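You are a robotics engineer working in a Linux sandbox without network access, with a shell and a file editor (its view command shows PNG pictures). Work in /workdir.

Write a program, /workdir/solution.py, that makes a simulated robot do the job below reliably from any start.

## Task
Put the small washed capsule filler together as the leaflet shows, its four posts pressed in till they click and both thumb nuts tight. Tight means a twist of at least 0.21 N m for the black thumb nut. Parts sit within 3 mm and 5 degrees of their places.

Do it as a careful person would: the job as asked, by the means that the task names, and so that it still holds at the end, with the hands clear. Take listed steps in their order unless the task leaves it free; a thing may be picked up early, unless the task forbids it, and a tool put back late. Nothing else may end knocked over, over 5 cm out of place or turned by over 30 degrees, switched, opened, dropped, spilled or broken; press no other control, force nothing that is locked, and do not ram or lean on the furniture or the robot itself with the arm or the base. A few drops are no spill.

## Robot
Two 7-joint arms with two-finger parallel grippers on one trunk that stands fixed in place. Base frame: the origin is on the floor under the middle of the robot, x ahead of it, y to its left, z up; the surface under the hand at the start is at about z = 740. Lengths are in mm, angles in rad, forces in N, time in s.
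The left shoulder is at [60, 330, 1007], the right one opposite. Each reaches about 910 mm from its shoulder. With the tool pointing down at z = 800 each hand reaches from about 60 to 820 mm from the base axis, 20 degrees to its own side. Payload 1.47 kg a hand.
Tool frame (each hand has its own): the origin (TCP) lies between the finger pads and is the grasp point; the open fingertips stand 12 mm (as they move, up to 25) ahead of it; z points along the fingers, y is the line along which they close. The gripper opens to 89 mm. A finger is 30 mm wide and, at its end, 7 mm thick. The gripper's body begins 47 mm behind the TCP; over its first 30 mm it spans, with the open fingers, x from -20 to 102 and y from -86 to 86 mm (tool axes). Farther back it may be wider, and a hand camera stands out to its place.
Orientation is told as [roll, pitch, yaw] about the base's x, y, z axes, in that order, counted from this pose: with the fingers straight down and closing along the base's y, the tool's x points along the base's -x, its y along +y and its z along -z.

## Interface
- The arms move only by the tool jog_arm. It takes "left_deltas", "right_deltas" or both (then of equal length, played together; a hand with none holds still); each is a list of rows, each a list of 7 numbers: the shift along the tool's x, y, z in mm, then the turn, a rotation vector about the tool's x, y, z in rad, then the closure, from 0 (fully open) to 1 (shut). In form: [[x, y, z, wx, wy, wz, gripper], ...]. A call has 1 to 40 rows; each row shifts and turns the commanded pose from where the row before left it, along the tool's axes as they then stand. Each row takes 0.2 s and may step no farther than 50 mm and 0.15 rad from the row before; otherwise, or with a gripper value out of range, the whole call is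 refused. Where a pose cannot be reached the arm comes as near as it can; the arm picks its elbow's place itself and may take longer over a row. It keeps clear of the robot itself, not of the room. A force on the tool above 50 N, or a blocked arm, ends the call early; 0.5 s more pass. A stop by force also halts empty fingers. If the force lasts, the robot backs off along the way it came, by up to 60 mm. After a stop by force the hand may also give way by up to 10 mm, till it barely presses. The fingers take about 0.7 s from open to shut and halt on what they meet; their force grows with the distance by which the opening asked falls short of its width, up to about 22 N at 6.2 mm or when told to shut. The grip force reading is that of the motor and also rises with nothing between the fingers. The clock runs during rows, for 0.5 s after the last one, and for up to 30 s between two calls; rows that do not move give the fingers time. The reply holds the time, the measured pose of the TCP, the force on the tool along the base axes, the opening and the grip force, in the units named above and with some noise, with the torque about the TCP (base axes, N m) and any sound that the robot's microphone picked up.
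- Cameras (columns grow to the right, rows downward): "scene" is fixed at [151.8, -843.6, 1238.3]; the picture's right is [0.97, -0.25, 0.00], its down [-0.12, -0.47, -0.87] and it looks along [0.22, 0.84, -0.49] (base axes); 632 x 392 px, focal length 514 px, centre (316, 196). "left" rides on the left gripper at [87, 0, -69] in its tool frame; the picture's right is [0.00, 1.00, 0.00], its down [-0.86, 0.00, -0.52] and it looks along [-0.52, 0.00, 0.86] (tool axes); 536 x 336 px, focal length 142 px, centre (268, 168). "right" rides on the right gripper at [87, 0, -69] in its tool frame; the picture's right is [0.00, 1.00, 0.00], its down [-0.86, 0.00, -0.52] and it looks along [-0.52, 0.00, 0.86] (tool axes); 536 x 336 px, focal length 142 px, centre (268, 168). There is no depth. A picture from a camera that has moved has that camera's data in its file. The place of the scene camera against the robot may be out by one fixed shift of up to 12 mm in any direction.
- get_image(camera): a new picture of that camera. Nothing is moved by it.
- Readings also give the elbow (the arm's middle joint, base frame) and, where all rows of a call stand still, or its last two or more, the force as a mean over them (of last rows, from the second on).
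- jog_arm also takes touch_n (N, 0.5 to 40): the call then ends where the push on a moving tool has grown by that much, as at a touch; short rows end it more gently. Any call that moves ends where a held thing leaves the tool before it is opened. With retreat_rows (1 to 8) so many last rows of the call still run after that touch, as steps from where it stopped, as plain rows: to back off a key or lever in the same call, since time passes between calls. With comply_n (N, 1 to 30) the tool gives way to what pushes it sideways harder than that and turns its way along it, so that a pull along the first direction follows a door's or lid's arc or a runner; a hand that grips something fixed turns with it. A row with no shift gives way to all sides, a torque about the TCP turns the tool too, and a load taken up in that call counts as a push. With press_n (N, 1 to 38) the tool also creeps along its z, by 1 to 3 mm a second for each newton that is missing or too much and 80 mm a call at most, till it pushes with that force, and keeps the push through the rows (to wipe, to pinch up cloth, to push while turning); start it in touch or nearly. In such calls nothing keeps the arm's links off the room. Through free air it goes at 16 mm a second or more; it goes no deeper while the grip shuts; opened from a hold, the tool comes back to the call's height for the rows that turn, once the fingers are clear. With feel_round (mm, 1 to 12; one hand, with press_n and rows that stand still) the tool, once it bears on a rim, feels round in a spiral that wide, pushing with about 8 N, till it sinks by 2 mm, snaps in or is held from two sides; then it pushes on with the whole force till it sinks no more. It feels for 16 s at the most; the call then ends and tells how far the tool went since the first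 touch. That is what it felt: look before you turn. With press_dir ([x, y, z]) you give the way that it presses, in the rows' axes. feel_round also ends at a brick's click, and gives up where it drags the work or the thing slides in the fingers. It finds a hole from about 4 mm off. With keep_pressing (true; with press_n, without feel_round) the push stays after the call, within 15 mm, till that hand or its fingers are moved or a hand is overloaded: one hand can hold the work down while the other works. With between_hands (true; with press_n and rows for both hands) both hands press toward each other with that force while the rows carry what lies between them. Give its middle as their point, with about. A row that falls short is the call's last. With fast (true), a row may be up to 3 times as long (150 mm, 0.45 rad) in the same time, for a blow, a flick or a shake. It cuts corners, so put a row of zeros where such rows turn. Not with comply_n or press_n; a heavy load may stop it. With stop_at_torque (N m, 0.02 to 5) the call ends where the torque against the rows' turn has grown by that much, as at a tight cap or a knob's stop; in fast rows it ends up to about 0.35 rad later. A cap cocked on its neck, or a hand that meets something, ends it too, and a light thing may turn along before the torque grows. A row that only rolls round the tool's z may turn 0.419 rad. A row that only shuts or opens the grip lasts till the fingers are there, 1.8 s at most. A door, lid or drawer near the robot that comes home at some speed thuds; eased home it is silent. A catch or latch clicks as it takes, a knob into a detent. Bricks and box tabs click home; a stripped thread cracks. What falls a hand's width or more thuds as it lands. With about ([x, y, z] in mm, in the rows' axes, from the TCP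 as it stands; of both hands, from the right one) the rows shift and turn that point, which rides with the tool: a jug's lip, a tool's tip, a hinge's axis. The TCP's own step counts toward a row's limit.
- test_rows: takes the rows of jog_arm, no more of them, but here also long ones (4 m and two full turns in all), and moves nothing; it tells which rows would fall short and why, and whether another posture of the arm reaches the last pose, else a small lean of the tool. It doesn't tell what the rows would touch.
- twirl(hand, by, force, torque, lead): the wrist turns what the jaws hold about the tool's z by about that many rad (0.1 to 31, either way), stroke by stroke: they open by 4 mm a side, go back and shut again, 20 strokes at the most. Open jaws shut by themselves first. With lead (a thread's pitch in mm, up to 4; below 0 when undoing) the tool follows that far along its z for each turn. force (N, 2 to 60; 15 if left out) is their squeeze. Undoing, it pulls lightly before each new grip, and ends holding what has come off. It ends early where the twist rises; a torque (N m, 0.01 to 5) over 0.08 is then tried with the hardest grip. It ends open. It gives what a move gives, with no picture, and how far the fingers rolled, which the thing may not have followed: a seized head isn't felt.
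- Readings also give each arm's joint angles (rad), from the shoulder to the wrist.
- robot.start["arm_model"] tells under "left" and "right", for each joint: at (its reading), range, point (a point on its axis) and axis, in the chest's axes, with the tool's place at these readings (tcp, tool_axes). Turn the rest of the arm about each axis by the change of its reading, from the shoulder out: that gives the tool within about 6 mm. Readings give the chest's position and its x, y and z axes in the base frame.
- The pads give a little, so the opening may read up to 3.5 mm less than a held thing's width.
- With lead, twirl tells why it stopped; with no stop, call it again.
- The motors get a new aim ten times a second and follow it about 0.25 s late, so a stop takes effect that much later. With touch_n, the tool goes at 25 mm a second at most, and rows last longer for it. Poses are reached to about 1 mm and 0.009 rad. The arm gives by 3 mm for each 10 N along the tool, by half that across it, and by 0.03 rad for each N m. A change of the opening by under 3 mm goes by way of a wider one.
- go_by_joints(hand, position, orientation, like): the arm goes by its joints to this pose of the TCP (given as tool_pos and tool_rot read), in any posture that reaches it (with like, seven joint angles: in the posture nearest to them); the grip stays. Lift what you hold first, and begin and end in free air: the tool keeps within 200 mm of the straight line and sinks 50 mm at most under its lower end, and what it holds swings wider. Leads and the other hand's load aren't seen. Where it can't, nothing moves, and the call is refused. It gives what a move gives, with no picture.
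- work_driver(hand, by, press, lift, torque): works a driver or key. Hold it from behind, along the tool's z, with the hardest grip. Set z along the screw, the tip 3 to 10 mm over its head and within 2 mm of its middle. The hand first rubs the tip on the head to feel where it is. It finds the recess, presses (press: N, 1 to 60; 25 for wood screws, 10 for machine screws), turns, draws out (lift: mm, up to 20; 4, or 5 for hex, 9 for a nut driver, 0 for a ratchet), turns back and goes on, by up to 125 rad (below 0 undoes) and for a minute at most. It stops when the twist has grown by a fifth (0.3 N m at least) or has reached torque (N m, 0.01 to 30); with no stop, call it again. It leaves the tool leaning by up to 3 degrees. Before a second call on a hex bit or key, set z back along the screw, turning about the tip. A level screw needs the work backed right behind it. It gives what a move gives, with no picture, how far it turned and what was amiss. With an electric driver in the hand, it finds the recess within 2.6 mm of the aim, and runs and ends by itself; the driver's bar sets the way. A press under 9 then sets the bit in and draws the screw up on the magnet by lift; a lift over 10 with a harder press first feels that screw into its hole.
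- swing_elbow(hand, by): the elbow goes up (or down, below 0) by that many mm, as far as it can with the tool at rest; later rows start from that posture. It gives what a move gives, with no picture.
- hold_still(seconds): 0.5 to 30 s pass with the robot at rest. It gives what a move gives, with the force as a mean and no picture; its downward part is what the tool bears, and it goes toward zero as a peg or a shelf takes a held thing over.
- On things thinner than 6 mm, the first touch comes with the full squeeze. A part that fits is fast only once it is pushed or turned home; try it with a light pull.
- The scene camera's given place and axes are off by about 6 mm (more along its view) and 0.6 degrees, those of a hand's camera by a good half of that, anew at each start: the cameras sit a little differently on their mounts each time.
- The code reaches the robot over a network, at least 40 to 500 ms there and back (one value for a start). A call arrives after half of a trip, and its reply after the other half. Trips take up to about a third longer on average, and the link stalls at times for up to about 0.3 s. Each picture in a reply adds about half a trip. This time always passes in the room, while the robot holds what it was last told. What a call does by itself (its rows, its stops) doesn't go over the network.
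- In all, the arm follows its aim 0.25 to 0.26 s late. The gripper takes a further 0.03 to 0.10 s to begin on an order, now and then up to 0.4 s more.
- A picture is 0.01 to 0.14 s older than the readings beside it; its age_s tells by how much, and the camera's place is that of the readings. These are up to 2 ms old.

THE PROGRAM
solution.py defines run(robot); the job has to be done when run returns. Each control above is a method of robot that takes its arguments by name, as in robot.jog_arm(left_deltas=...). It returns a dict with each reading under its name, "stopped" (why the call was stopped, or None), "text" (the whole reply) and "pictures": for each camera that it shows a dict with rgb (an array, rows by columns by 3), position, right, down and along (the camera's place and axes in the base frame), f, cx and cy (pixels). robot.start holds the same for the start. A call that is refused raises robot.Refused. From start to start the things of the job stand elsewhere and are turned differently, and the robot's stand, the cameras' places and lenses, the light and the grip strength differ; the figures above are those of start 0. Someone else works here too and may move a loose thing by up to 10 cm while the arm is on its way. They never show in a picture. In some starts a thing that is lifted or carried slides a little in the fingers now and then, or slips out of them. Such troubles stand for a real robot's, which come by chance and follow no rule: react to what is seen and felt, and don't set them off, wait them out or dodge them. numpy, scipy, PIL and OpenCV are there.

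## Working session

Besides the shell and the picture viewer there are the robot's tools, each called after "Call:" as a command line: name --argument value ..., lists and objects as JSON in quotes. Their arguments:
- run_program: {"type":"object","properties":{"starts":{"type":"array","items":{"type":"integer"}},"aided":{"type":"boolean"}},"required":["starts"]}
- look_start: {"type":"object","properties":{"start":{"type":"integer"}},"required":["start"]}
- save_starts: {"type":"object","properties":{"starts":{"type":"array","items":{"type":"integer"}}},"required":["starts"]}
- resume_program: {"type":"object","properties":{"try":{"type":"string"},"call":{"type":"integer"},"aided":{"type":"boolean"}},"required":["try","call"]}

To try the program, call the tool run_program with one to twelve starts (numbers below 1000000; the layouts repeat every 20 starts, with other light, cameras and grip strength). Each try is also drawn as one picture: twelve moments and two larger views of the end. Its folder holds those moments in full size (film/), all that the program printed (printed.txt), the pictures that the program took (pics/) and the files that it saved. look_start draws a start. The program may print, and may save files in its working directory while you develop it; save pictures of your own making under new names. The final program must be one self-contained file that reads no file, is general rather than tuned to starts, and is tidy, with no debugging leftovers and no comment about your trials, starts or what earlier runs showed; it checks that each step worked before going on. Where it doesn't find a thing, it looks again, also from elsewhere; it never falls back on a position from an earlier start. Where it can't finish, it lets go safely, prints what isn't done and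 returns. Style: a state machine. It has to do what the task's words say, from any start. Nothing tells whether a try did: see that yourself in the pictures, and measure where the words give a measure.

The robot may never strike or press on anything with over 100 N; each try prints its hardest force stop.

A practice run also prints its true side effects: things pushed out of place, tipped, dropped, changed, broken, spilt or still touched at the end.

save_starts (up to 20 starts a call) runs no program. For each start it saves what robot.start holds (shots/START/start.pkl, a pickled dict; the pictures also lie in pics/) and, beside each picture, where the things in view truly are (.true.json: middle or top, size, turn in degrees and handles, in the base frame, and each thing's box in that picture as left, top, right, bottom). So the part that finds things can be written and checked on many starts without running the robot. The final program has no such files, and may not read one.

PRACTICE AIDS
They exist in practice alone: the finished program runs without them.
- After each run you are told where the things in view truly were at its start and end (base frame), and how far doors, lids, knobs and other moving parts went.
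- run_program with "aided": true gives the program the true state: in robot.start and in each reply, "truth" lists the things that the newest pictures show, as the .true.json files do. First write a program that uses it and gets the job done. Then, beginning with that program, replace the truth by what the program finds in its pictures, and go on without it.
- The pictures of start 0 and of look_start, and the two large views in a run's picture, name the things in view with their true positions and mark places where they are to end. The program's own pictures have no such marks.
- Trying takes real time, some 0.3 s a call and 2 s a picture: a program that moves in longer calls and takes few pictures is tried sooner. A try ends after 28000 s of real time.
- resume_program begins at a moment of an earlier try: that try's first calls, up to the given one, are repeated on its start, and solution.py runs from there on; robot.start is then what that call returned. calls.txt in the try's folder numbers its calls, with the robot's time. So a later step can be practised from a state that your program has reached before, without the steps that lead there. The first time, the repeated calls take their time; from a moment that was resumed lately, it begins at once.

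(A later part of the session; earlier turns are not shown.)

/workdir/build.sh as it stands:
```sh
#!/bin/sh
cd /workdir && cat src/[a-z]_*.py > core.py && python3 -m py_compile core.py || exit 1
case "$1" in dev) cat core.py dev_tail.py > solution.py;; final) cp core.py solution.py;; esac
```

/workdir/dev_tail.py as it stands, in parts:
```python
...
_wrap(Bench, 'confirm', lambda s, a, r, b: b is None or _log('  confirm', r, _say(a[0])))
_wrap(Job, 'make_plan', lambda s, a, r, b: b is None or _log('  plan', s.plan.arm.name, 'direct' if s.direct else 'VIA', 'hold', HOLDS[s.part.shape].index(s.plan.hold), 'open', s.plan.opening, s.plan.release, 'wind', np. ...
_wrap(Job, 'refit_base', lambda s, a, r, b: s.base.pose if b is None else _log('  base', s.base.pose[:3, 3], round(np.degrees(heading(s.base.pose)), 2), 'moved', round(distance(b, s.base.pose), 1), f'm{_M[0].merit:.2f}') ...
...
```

```bash
cd /workdir
sed -i "s/lambda s, a, r, b: b is None or _log('  plan', s.plan.arm.name/lambda s, a, r, b: b is None or (s.plan is None and not _log('  plan NONE')) or _log('  plan', s.plan.arm.name/" dev_tail.py
for s in 0 2 6 9 11; do echo == $s; ./L 018_start$s 0 999 | awk '/PICK washer/{p=1;c++} /CARRY|RECOVER/{p=0} p&&c<=3' | grep -v "jog . 1 \|>>" | cut -c1-130; done
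```

```text
== 0
[448 671s] PICK washer
[449 674s] jog r 5 [444.7 -155.9 794.3] [-0. -0. -2.1] F [0.6 0.2 0.] M -0.03 w 29.6 
[453 679s] jog r 6 {'touch_n': 4} [446.4 -157.7 777.9] [-0. 0. -2.1] F [-0.5 0. -0.6] M -0.04 w 29.6 
[455 681s] jog r 2 [446.8 -154.5 780.1] [0.01 0. -2.09] F [0.7 0.4 0.] M 0.02 w 15.2 
[456 683s] jog r 4 [445.7 -154.3 807.] [0.01 0. -2.09] F [-0.4 -0.3 0.1] M 0.0 w 15.2 
[481 710s] PICK washer
[482 713s] jog r 2 [445.1 -196.5 794.9] [-0. 0. -2.09] F [0.6 0. -0.2] M 0.03 w 30.1 
[484 716s] jog r 5 {'touch_n': 4} [447.1 -195.9 779.5] [0. 0. -2.09] F [1. 0.2 -0.2] M 0.03 w 30.1 
[485 717s] jog r 2 [446.9 -195.1 779.8] [0. -0.01 -2.09] F [-0.9 2.2 0.8] M -0.02 w 9.8 
[486 718s] jog r 2 [447.2 -196.1 779.7] [0. -0.01 -2.09] F [0.1 -0.1 0.2] M 0.02 w 29.8 
[486 718s] MISHAP the fingers did not get hold of the washer
[495 724s] PICK washer
[496 731s] jog r 14 [434.5 -197.3 787.9] [-0. -0. -3.14] F [0.3 -0.8 0.7] M 0.0 w 29.5 
[501 736s] jog r 3 {'touch_n': 4} [434.1 -194.7 779.9] [-0. -0. -3.14] F [-0.4 0.2 -0.7] M 0.01 w 29.5 
[503 738s] jog r 5 {'press_n': 2} [432.7 -194.2 776.8] [-0. -0. -3.14] F [-0.5 -1.1 2.6] M -0.03 w 29.5 
[504 739s] jog r 2 [433.2 -194.9 778.9] [0. 0. 3.13] F [-0.9 -1.3 5.3] M 0.02 w 9.6 
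[505 741s] jog r 2 [433.1 -194.9 778.9] [0. 0. 3.13] F [0.9 -0.9 0.7] M 0.0 w 29.5 
[505 741s] MISHAP the fingers did not get hold of the washer
== 2
[484 642s] PICK washer
[485 644s] jog r 5 [447. -105.2 794.2] [0. -0. -2.1] F [0.2 0.3 0.5] M 0.0 w 29.7 
[487 648s] jog r 6 {'touch_n': 4} [447. -104.5 780.4] [0. 0. -2.1] F [0.4 0.5 -0.9] M -0.02 w 29.7 
[488 649s] jog r 2 [447.3 -104.4 780.] [0. 0. -2.09] F [1.3 -0.9 -0.4] M 0.02 w 9.5 
[489 650s] jog r 2 [447.3 -104.4 780.] [0. 0. -2.09] F [0.6 -0.3 0.2] M 0.03 w 29.7 
[489 650s] MISHAP the fingers did not get hold of the washer
== 6
[366 516s] PICK washer
[367 519s] jog r 5 [496.4 -206.2 794.2] [-0.01 0. -2.09] F [-0.3 -0.2 -0.2] M 0.01 w 29.7 
[368 520s] jog r 6 {'touch_n': 4} [496.5 -205.4 778.8] [-0. 0. -2.09] F [0. -0.1 -0.2] M 0.02 w 29.7 
[369 522s] jog r 2 [496.5 -205.4 778.9] [0.01 0. -2.09] F [0.4 0.2 -0.3] M 0.0 w 9.5 
[370 523s] jog r 2 [496.6 -205.4 778.9] [0.01 0. -2.1] F [0.7 -0.5 0.5] M -0.04 w 29.5 
[370 523s] MISHAP the fingers did not get hold of the washer
[379 529s] PICK washer
[380 538s] jog r 31 [499.7 -203.9 793.4] [0.01 0. 1.57] F [-0.1 0. 0.7] M 0.01 w 29.8 
[383 541s] jog r 6 {'touch_n': 4} [498.3 -205.6 777.8] [-0. 0. 1.57] F [-0.3 -0.3 -0.5] M -0.01 w 29.8 
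[385 543s] jog r 2 [498.3 -203.5 778.6] [0. 0. 1.57] F [-2.2 1.4 0.2] M 0.02 w 15.0 
[386 545s] jog r 4 [498.4 -203.5 804.8] [0. -0. 1.57] F [0.8 0.3 -0.1] M 0.0 w 15.0 
[409 570s] PICK washer
[410 572s] jog r 2 [496.3 -245.3 794.6] [0. -0. 1.57] F [0.2 -0.3 0.6] M -0.02 w 30.2 
[411 574s] jog r 6 {'touch_n': 4} [496.2 -244.7 779.2] [0. -0. 1.57] F [0.3 0.7 -0.6] M -0.01 w 30.2 
[413 576s] jog r 2 [496.9 -246.2 779.3] [-0. -0. 1.57] F [-0.3 0.6 -0.3] M -0.04 w 16.1 
[414 577s] jog r 4 [497.2 -246. 805.7] [-0. -0. 1.57] F [-0.1 -0.4 0.9] M -0.01 w 16.1 
== 9
[375 531s] PICK washer
[376 534s] jog r 5 [446.4 -206.1 793.4] [0. 0. -1.05] F [0.1 -0.3 -0.4] M -0.06 w 29.8 
[378 537s] jog r 6 {'touch_n': 4} [446.7 -205.5 779.6] [0. 0. -1.05] F [0. 0.6 0.1] M -0.01 w 29.8 
[379 538s] jog r 2 [447.2 -205.2 780.] [-0.01 -0. -1.05] F [1.6 0. 0.4] M -0.02 w 9.8 
[380 539s] jog r 2 [446.6 -205.5 779.6] [-0.01 -0. -1.05] F [-0.7 -0.1 0.1] M 0.0 w 29.6 
[380 539s] MISHAP the fingers did not get hold of the washer
[391 552s] PICK washer
[392 555s] jog r 3 [448.7 -204.5 793.6] [-0. 0. 1.57] F [-0.4 -0.2 -0.2] M -0.01 w 30.4 
[394 557s] jog r 4 {'touch_n': 4} [447.7 -205.1 781.4] [-0. 0. 1.57] F [-1.1 0.7 0.3] M -0.04 w 30.4 
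[395 559s] jog r 2 [446.9 -205.2 781.5] [-0. 0. 1.57] F [-2.2 0.3 0.5] M 0.03 w 9.9 
[396 560s] jog r 2 [447.8 -205.5 781.6] [-0. 0. 1.57] F [0. -0.2 -0.2] M 0.03 w 30.6 
[396 560s] MISHAP the fingers did not get hold of the washer
[406 571s] PICK washer
[407 578s] jog r 10 [445.8 -187.2 787.7] [0. 0. 1.57] F [-0.5 0.3 0.6] M 0.02 w 21.2 
[408 579s] jog r 4 {'touch_n': 4} [445.5 -186.8 777.7] [-0. 0. 1.57] F [0.2 0.1 -0.5] M -0.03 w 21.2 
[409 581s] jog r 5 {'press_n': 2} [445.4 -186.8 777.4] [-0.01 0. 1.57] F [0.9 -1.9 3.1] M -0.01 w 21.2 
[410 582s] jog r 2 [445.5 -184.8 777.9] [-0.01 0. 1.57] F [0.1 3.2 4.3] M 0.0 w 0.1 
[411 584s] jog r 2 [445.4 -184.8 777.9] [-0.01 0. 1.57] F [-0.3 0.3 0.5] M 0.01 w 21.1 
[411 584s] MISHAP the fingers did not get hold of the washer
== 11
[476 873s] PICK washer
[477 877s] jog r 5 [549.4 -156.1 793.8] [0. 0. -1.04] F [-0.3 -1.3 0.7] M 0.05 w 30.3 
[481 883s] jog r 6 {'touch_n': 4} [547.3 -155.1 778.9] [-0. -0. -1.05] F [-0.2 0.1 0.8] M -0.02 w 30.2 
[482 884s] jog r 2 [547. -155. 779.1] [-0. -0. -1.05] F [-0.3 -0.6 0.7] M 0.04 w 9.6 
[483 886s] jog r 2 [547.1 -155. 779.4] [-0. -0. -1.05] F [-0.4 1.1 1.4] M -0.04 w 29.4 
[483 886s] MISHAP the fingers did not get hold of the washer
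[492 896s] PICK washer
[493 901s] jog r 5 [548.6 -156. 793.5] [0. 0. -2.1] F [0.1 -0.2 0.] M -0.02 w 29.9 
[494 903s] jog r 6 {'touch_n': 4} [548.2 -155.6 777.1] [-0. -0. -2.1] F [-0.1 -0.9 0.] M 0.03 w 29.9 
[495 909s] jog r 2 [547.7 -155.4 777.3] [-0.01 -0. -2.1] F [-2.2 0.3 0.8] M 0.0 w 11.3 
[496 911s] jog r 2 [548.5 -155.9 777.3] [0. -0. -2.1] F [-0.6 -0.1 0.3] M -0.04 w 29.5 
[496 911s] MISHAP the fingers did not get hold of the washer
```

```bash
cd /workdir && ls && wc -l src/*.py && ./build.sh dev && ls runs | tail -20
```

```text
L
__pycache__
build.sh
core.py
dev_tail.py
dims.py
e1.py
ed.py
fit0.py
leaflets.pkl
lib0.py
lib1.py
mount0.pkl
mounts.pkl
off.py
pics
rec.py
resume.txt
runs
shots
solution.py
src
start0
t1.py
t2.py
t3.py
t4.py
t5.py
t6.py
t7.py
t8.py
v
viz.py
  122 src/a_head.py
  148 src/b_solids.py
  145 src/c_parts.py
  258 src/d_vision.py
   67 src/e_search.py
  209 src/f_bench.py
  213 src/g_arm.py
  191 src/h_plan.py
  571 src/i_job.py
 1924 total
014_start0
014_start1
014_start4
015_start0
015_start1
015_start4
015_start6
016_start0
016_start4
016_start6
016_start9
017_start4
018_start0
018_start11
018_start15
018_start16
018_start19
018_start2
018_start6
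018_start9
```

```bash
cd /workdir && cat src/a_head.py src/b_solids.py src/c_parts.py
```

```text
"""Assembles the small capsule filler in the order of its leaflet.

Lengths are in mm, angles in rad, forces in N.  A pose is a 4x4 matrix.
"""
import copy
import enum
import functools
import itertools
from dataclasses import dataclass, field, replace

import cv2
import numpy as np
from scipy import ndimage
from scipy.optimize import least_squares
from scipy.spatial.transform import Rotation

PI = np.pi
UP = np.array([0.0, 0.0, 1.0])
HANDS = ("left", "right")


# ---------------------------------------------------------------- geometry

def frame(at=(0, 0, 0), turn=(0, 0, 0)):
    """The pose with this origin and this rotation vector (or arrays of them)."""
    at, turn = np.broadcast_arrays(np.asarray(at, float), np.asarray(turn, float))
    pose = np.zeros(at.shape[:-1] + (4, 4))
    pose[..., :3, :3] = Rotation.from_rotvec(turn.copy()).as_matrix()
    pose[..., :3, 3] = at
    pose[..., 3, 3] = 1
    return pose


def shift(x, y, z):
    return frame((x, y, z))


def about_x(angle):
    return frame(turn=(angle, 0, 0))


def about_y(angle):
    return frame(turn=(0, angle, 0))


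def about_z(angle):
    return frame(turn=(0, 0, angle))


def inv(pose):
    return np.linalg.inv(pose)


def turned(pose, vectors):
    return np.asarray(vectors, float) @ np.swapaxes(pose[..., :3, :3], -1, -2)


def placed(pose, points):
    origin = pose[:3, 3] if pose.ndim == 2 else pose[:, None, :3, 3]
    return turned(pose, points) + origin


def moved_to(pose, at):
    pose = pose.copy()
    pose[:3, 3] = at
    return pose


def raised(pose, by):
    return shift(0, 0, by) @ pose


def turn_of(pose):
    return Rotation.from_matrix(pose[..., :3, :3]).as_rotvec()


def norm(vectors):
    return np.linalg.norm(vectors, axis=-1)


def unit(vectors):
    return vectors / np.maximum(norm(vectors), 1e-9)[..., None]


def dot(a, b):
    return np.einsum("...i,...i->...", a, b)


def distance(a, b):
    return norm(a[:3, 3] - b[:3, 3])


def wrap(angle):
    return (angle + PI) % (2 * PI) - PI


def tilt(pose):
    """The angle between a pose's z and the vertical."""
    return np.arccos(np.clip(pose[2, 2], -1, 1))


def heading(pose):
    """The turn about the vertical that is left when a pose is stood upright."""
    return np.arctan2(pose[1, 0] - pose[0, 1], pose[0, 0] + pose[1, 1])


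def level_at(pose, z):
    return frame((*pose[:2, 3], z), (0, 0, heading(pose)))


def upright(pose):
    return level_at(pose, pose[2, 3])


DOWN = about_y(PI)


def pointing_down(at, yaw):
    """The tool's pose with the fingers straight down."""
    return frame(at, (0, 0, yaw)) @ DOWN


# ---------------------------------------------------------------- solids

@dataclass(frozen=True)
class Prism:
    """An upright prism with rounded corners, in the frame of its part."""
    x: float
    y: float
    half_x: float
    half_y: float
    low: float
    high: float
    radius: float = 0.0

    @property
    def is_round(self):
        return self.radius == self.half_x == self.half_y

    def outline(self, z, spacing):
        """Points of the outline at this height, and its direction at each."""
        if self.is_round:
            count = int(max(8, 2 * PI * self.radius / min(spacing, 4)))
            angle = np.arange(count) * 2 * PI / count
            out = np.stack([np.cos(angle), np.sin(angle), 0 * angle], 1)
            return self.radius * out + (self.x, self.y, z), np.cross(UP, out)
        points, ways = [], []
        for side in (-1, 1):
            for step in spaced(self.half_y - self.radius, spacing):
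                points.append((side * self.half_x, step, 0))
                ways.append((0, 1, 0))
            for step in spaced(self.half_x - self.radius, spacing):
                points.append((step, side * self.half_y, 0))
                ways.append((1, 0, 0))
        return np.array(points, float) + (self.x, self.y, z), np.array(ways, float)

    def flanks(self, eye, spacing):
        """Points of the upright lines along which an eye's rays graze a cylinder, or of a sharp prism's corners."""
        if self.is_round:
            toward = np.array([eye[0] - self.x, eye[1] - self.y, 0])
            lean, toward = min(self.radius / max(norm(toward), 1e-9), 1), unit(toward)
            feet = [self.radius * (lean * toward + side * np.sqrt(1 - lean ** 2) * np.cross(UP, toward))
                    for side in (-1, 1)]
        elif self.radius == 0:
            feet = [np.array([a * self.half_x, b * self.half_y, 0]) for a in (-1, 1) for b in (-1, 1)]
        else:
            feet = []
        heights = (self.low + self.high) / 2 + spaced((self.high - self.low) / 2, spacing)
        points = np.array([foot + (self.x, self.y, z) for foot in feet for z in heights]).reshape(-1, 3)
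        return points, np.tile(UP, (len(points), 1))

    def grid(self, spacing):
        """A lattice of points that fills the prism up to its faces, and which of them lie on one."""
        half = np.array([self.half_x, self.half_y, (self.high - self.low) / 2])
        axes = [np.linspace(-h, h, int(np.ceil(2 * h / spacing)) + 1) for h in half]
        points = np.stack(np.meshgrid(*axes), -1).reshape(-1, 3)
        outside = np.isclose(np.abs(points), half).any(1)
        if self.is_round:
            points[:, :2] *= np.minimum(1, self.radius / np.maximum(norm(points[:, :2]), 1e-9))[:, None]
        return points + (self.x, self.y, (self.low + self.high) / 2), outside


def spaced(half, spacing):
    count = int(max(1, round(2 * half / spacing)))
    return (np.arange(count) + 0.5) * 2 * half / count - half


def cylinder(x, y, radius, low, high):
    return Prism(x, y, radius, radius, low, high, radius)


def skin(prisms, spacing):
    return np.vstack([points[outside] for points, outside in (prism.grid(spacing) for prism in prisms)])


class Solids:
    """Prisms at their places in the room."""

    def __init__(self, items):
        self.items = list(items)
        prisms = [prism for prism, _ in self.items]
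        middles = [pose @ shift(p.x, p.y, (p.low + p.high) / 2) for p, pose in self.items]
        self.into = inv(np.array(middles).reshape(-1, 4, 4))
        self.half = np.array([(p.half_x, p.half_y, (p.high - p.low) / 2) for p in prisms]).reshape(-1, 1, 3)
        self.radius = np.array([p.radius for p in prisms]).reshape(-1, 1)
        self.round = np.array([p.is_round for p in prisms], bool).reshape(-1, 1)

    def gaps(self, points, steep=1.0):
        """Distances from each prism to each point, below zero inside; those along its axis count steep-fold."""
        beyond = np.abs(placed(self.into, points)) - self.half
        flat = beyond[..., :2] + self.radius[..., None]
        aside = norm(np.maximum(flat, 0)) + np.minimum(flat.max(-1), 0) - self.radius
        above = beyond[..., 2] * steep
        return np.hypot(np.maximum(aside, 0), np.maximum(above, 0)) + np.minimum(np.maximum(aside, above), 0)

    def near(self, point, reach):
        return Solids(itertools.compress(self.items, self.gaps([point])[:, 0] < reach))

    def first_hits(self, origins, ends, shrink=0.0):
        """At which share of its length each line first meets a prism; infinite where it meets none."""
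        start = placed(self.into, np.atleast_2d(origins))
        way = placed(self.into, ends) - start + 1e-9
        half = self.half - shrink
        one, other = (-half - start) / way, (half - start) / way
        enter, leave = np.minimum(one, other).max(-1), np.maximum(one, other).min(-1)
        a, b = dot(way[..., :2], way[..., :2]), dot(start[..., :2], way[..., :2])
        square = b * b - a * (dot(start[..., :2], start[..., :2]) - half[..., 0] ** 2)
        root = np.sqrt(np.maximum(square, 0))
        enter = np.where(self.round, np.maximum(enter, (-b - root) / a), enter)
        leave = np.where(self.round, np.minimum(leave, (-b + root) / a), leave)
        return np.where((enter < leave) & (enter > 0), enter, np.inf).min(0, initial=np.inf)

    def hide(self, eye, points):
        return self.first_hits(eye, points, shrink=0.3) < 1

    def heights(self, points):
        """The height of the uppermost surface at each point's x and y."""
        sky = np.asarray(points, float) * (1, 1, 0) + (0, 0, 2000)
        return 2000 - 2000 * np.minimum(self.first_hits(sky, sky * (1, 1, 0)), 1)


# ---------------------------------------------------------------- the gripper

OPEN = 89.0


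def tip_depth(width):
    """How far the fingertips stand ahead of the TCP at this opening."""
    return np.sqrt(55 ** 2 - (35.5 - (OPEN - width) / 2) ** 2) - 30


def finger_prisms(width):
    tip = tip_depth(width)
    steps = [(0, 7, 0, 10), (0, 13, 10, 40), (0, 25, 36, 52), (6, 38, 48, 64), (18, 52, 59, 90)]
    return [Prism(0, side * (width + inner + outer) / 2, 15, (outer - inner) / 2, tip - far, tip - close)
            for inner, outer, close, far in steps for side in (-1, 1)]


PALM = [Prism(0, 0, 30, 54, -70, -47), Prism(0, 0, 37, 54, -130, -70), Prism(-44, 0, 14, 18, -122, -80)]
CAMERA_BOX = [Prism(93.5, 0, 18.5, 14, -105, -65), Prism(60, 0, 25, 8, -130, -92)]
WRIST = [cylinder(0, 0, 62, -260, -130)]
BODY_SKIN = np.vstack([skin(PALM + CAMERA_BOX, 9), skin(WRIST, 25)])


@functools.lru_cache(maxsize=64)
def gripper_skin(width):
    fingers = finger_prisms(width)
    return np.vstack([skin(fingers[:4], 4), skin(fingers[4:], 8), BODY_SKIN])


# ---------------------------------------------------------------- the parts

FLIP = about_x(PI)
ON_ITS_SIDE = about_y(PI / 2)


@dataclass(eq=False)
class Shape:
    """A kind of thing.  Its frame lies in the middle of its underside, with y along its longer side.

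    turns:   how many turns about its z leave it the same.
    rests:   the attitudes in which it can lie on a flat surface.
    spacing: the distance between the points that stand for its edges.
    faint:   the merit under which the pictures are taken not to show it.
    repeats: shifts after which it looks much the same.
    covers:  those of its prisms that are of another colour.
    """
    name: str
    colour: str
    prisms: list
    holes: list = field(default_factory=list)
    studs: list = field(default_factory=list)
    turns: int = 2
    reversible: bool = False
    rests: tuple = (np.eye(4),)
    spacing: float = 7.0
    faint: float = 0.6
    repeats: tuple = ()
    covers: list = field(default_factory=list)

    def __post_init__(self):
        rims = [prism.outline(z, self.spacing) for prism in self.prisms + self.holes for z in (prism.low, prism.high)]
        rims += [prism.outline(prism.high, self.spacing) for prism in self.studs]
        self.rims, self.rim_ways = (np.vstack(column) for column in zip(*rims))
        self.height = max(prism.high for prism in self.prisms + self.studs)
        self.middle = np.array([0, 0, self.height / 2])
        self.size = norm(self.rims - self.middle).max()
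        self.skin = skin(self.prisms + self.studs, max(4, self.size / 15))
        self.skin = self.material_among(self.skin)
        cloud = np.random.default_rng(0).uniform(self.skin.min(0), self.skin.max(0), (2000, 3))
        self.bulk = self.material_among(cloud)[:60]
        cloud = np.random.default_rng(0).uniform(self.skin.min(0) - 7, self.skin.max(0) + 7, (2000, 3))
        away = Solids(self.at(np.eye(4))).gaps(cloud).min(0)
        self.halo = cloud[(away > 3.5) & (away < 7)][:150]

    def material_among(self, points):
        inside = Solids(self.at(np.eye(4))).gaps(points).min(0) < 0.01
        hollow = Solids((hole, np.eye(4)) for hole in self.holes).gaps(points).min(0, initial=1) < 0.01
        return points[inside & ~hollow]

    def at(self, pose):
        return [(prism, pose) for prism in self.prisms + self.studs]

    def contour(self, eye):
        """All edges that might show to an eye at this place in the shape's frame."""
        lines = [(self.rims, self.rim_ways)] + [prism.flanks(eye, 0.6 * self.spacing) for prism in self.prisms]
        return tuple(np.vstack(column) for column in zip(*lines))

    def surround(self, eye):
        """Points that such an eye sees just beside the shape."""
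        grown = Solids(self.at(np.eye(4))).first_hits(eye, self.halo, shrink=-2.5)
        return self.halo[np.isinf(grown)]

    def symmetries(self):
        turns = [about_z(2 * PI * k / self.turns) for k in range(self.turns)]
        flipped = [turn @ shift(0, 0, self.height) @ FLIP for turn in turns]
        return turns + flipped if self.reversible else turns


POST_SPOTS = [(x, y) for y in (-70, 70) for x in (18, -18)]
STUD_SPOTS = [(0, -112), (0, 112)]
CAPSULE_SPOTS = [(13 * i, 13 * (j - 3.5)) for i in (-1, 0, 1) for j in range(8)]
# A plate's holes repeat, so it looks much the same when shifted by their pitch.
HOLE_PITCHES = tuple(shift(13 * i, 13 * j, 0) for i, j in [(-1, 0), (1, 0), (0, -1), (0, 1), (0, -2), (0, 2)])
BASE_TOP = 17.7
STUD_TOP = 70.0
TENON = 11.5
THREAD_PITCH = 1.25


def bores(spots, radius, high):
    return [cylinder(x, y, radius, 0, high) for x, y in spots]


def plate(name, colour, half_length, thickness, holes, **more):
    return Shape(name, colour, [Prism(0, 0, 29, half_length, 0, thickness, 6)],
                 holes + bores(POST_SPOTS, 5.3, thickness), repeats=HOLE_PITCHES, **more)


@functools.lru_cache(maxsize=None)
def stacked(layers):
    """The base as one shape with these plates, each given with the height of its underside."""
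    def lifted(kind, some=((BASE, 0),) + layers):
        return [replace(prism, low=prism.low + z, high=prism.high + z) for shape, z in some
                for prism in getattr(shape, kind)]

    covers = lifted("prisms", [(shape, z) for shape, z in layers if shape.colour != BASE.colour])
    return Shape("filler", BASE.colour, lifted("prisms"), lifted("holes"), turns=1, repeats=HOLE_PITCHES, covers=covers)


ROUND = dict(turns=24, rests=(np.eye(4), ON_ITS_SIDE))
BASE = Shape("base", "green",
             [Prism(-9, 0, 49, 130, 0, BASE_TOP, 6), Prism(-47, 0, 6, 40, BASE_TOP, 27.5)]
             + [cylinder(x, y, 3.75, BASE_TOP, STUD_TOP) for x, y in STUD_SPOTS],
             bores(POST_SPOTS, 4.1, BASE_TOP) + [Prism(-47, 0, 2.4, 36.1, BASE_TOP, 27.5)], turns=1)
POST = Shape("post", "steel", [cylinder(0, 0, 4, 0, TENON), cylinder(0, 0, 5, TENON, 79)],
             studs=[cylinder(0, 0, 2.2, 79, 87)], faint=0.35, **ROUND)
EJECTOR = plate("ejector plate", "black", 82, 5, [], studs=[cylinder(x, y, 2.5, 5, 17) for x, y in CAPSULE_SPOTS])
SPRING = Shape("spring", "coil", [cylinder(0, 0, 7.5, 0, 20)], bores([(0, 0)], 5.7, 20), reversible=True,
               faint=0.75, **ROUND)
LONG_PLATE = plate("long plate", "green", 126, 12, bores(CAPSULE_SPOTS, 3.9, 12) + bores(STUD_SPOTS, 4.3, 12))
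WASHER = Shape("washer", "steel", [cylinder(0, 0, 8, 0, 1.6)], bores([(0, 0)], 4.2, 1.6), turns=24, faint=0.5)
NUT = Shape("thumb nut", "black", [cylinder(0, 0, 13.7, 0, 16)], bores([(0, 0)], 4, 16), reversible=True,
            faint=0.85, **ROUND)
MIDDLE_PLATE = plate("middle plate", "orange", 82, 8, bores(CAPSULE_SPOTS, 4.05, 8))
CAPPING_PLATE = plate("capping plate", "green", 82, 10, bores(CAPSULE_SPOTS, 4.05, 10))
GUARD_FRAME = plate("guard frame", "cream", 82, 12, [Prism(0, 0, 21.7, 55.6, 0, 12)])
CARD = Shape("scraper card", "none", [Prism(0, 0, 1.2, 35, 0, 42), Prism(0, 0, 4, 35, 42, 53.5)], spacing=5,
             faint=0.25)
TAMPER = Shape("tamper", "blue", [Prism(0, 0, 20, 54, 8, 13, 3), Prism(0, 0, 6, 29, 13, 36, 2)],
               studs=[Prism(0, 0, 15.5, 48, 0, 8)], spacing=5)

BOARD_TOP = 12.0
BOARD = Shape("board", "none",
              [Prism(0, 0, 160, 315, 0, BOARD_TOP), Prism(-40, -225, 15, 76, BOARD_TOP, 34),
               Prism(140, 0, 10, 30, BOARD_TOP, 23)]
              + [Prism(x, y + side * 30, 28, 4, BOARD_TOP, 24) for side in (-1, 1)
                 for x, y in [(-115, -225), (-110, 225), (-8, 225), (95, 225)]],
              studs=[cylinder(12, y, 4.5, BOARD_TOP, 21) for y in (-165, -205, -245, -285)]
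              + [cylinder(62, y, 3, BOARD_TOP, top) for y, top in ((-165, 24), (-205, 24), (-243, 18), (-289, 18))],
              turns=1, spacing=12)
LEAFLET = Shape("leaflet", "cream", [Prism(1, 0, 1, 210, 0, 297)], turns=1, spacing=20)
TABLE = Prism(0, 0, 3000, 3000, -60, 0)

# Where the board's racks keep the parts, and where the leaflet is propped up behind it: where to look first.
RACKED = [(BASE, shift(60, 0, 12)), (LONG_PLATE, shift(-100, 0, 24)), (MIDDLE_PLATE, shift(-110, 225, 24)),
          (CAPPING_PLATE, shift(-8, 225, 24)), (EJECTOR, shift(95, 225, 24)), (GUARD_FRAME, shift(-115, -225, 24)),
          (TAMPER, shift(125, -225, 12)), (CARD, shift(140, 0, 12))] \
    + [(POST, shift(-40, y, 12)) for y in (-165, -205, -245, -285)] \
    + [(WASHER, shift(62, y, 20)) for y in (-165, -205)]
KIT = Shape("kit", "green", [replace(shape.prisms[0], x=shape.prisms[0].x + pose[0, 3], y=pose[1, 3], low=pose[2, 3],
                                     high=pose[2, 3] + shape.prisms[0].high) for shape, pose in RACKED[:4]], turns=1)
PROPPED = shift(225, 10, 6) @ about_y(PI / 6)
```

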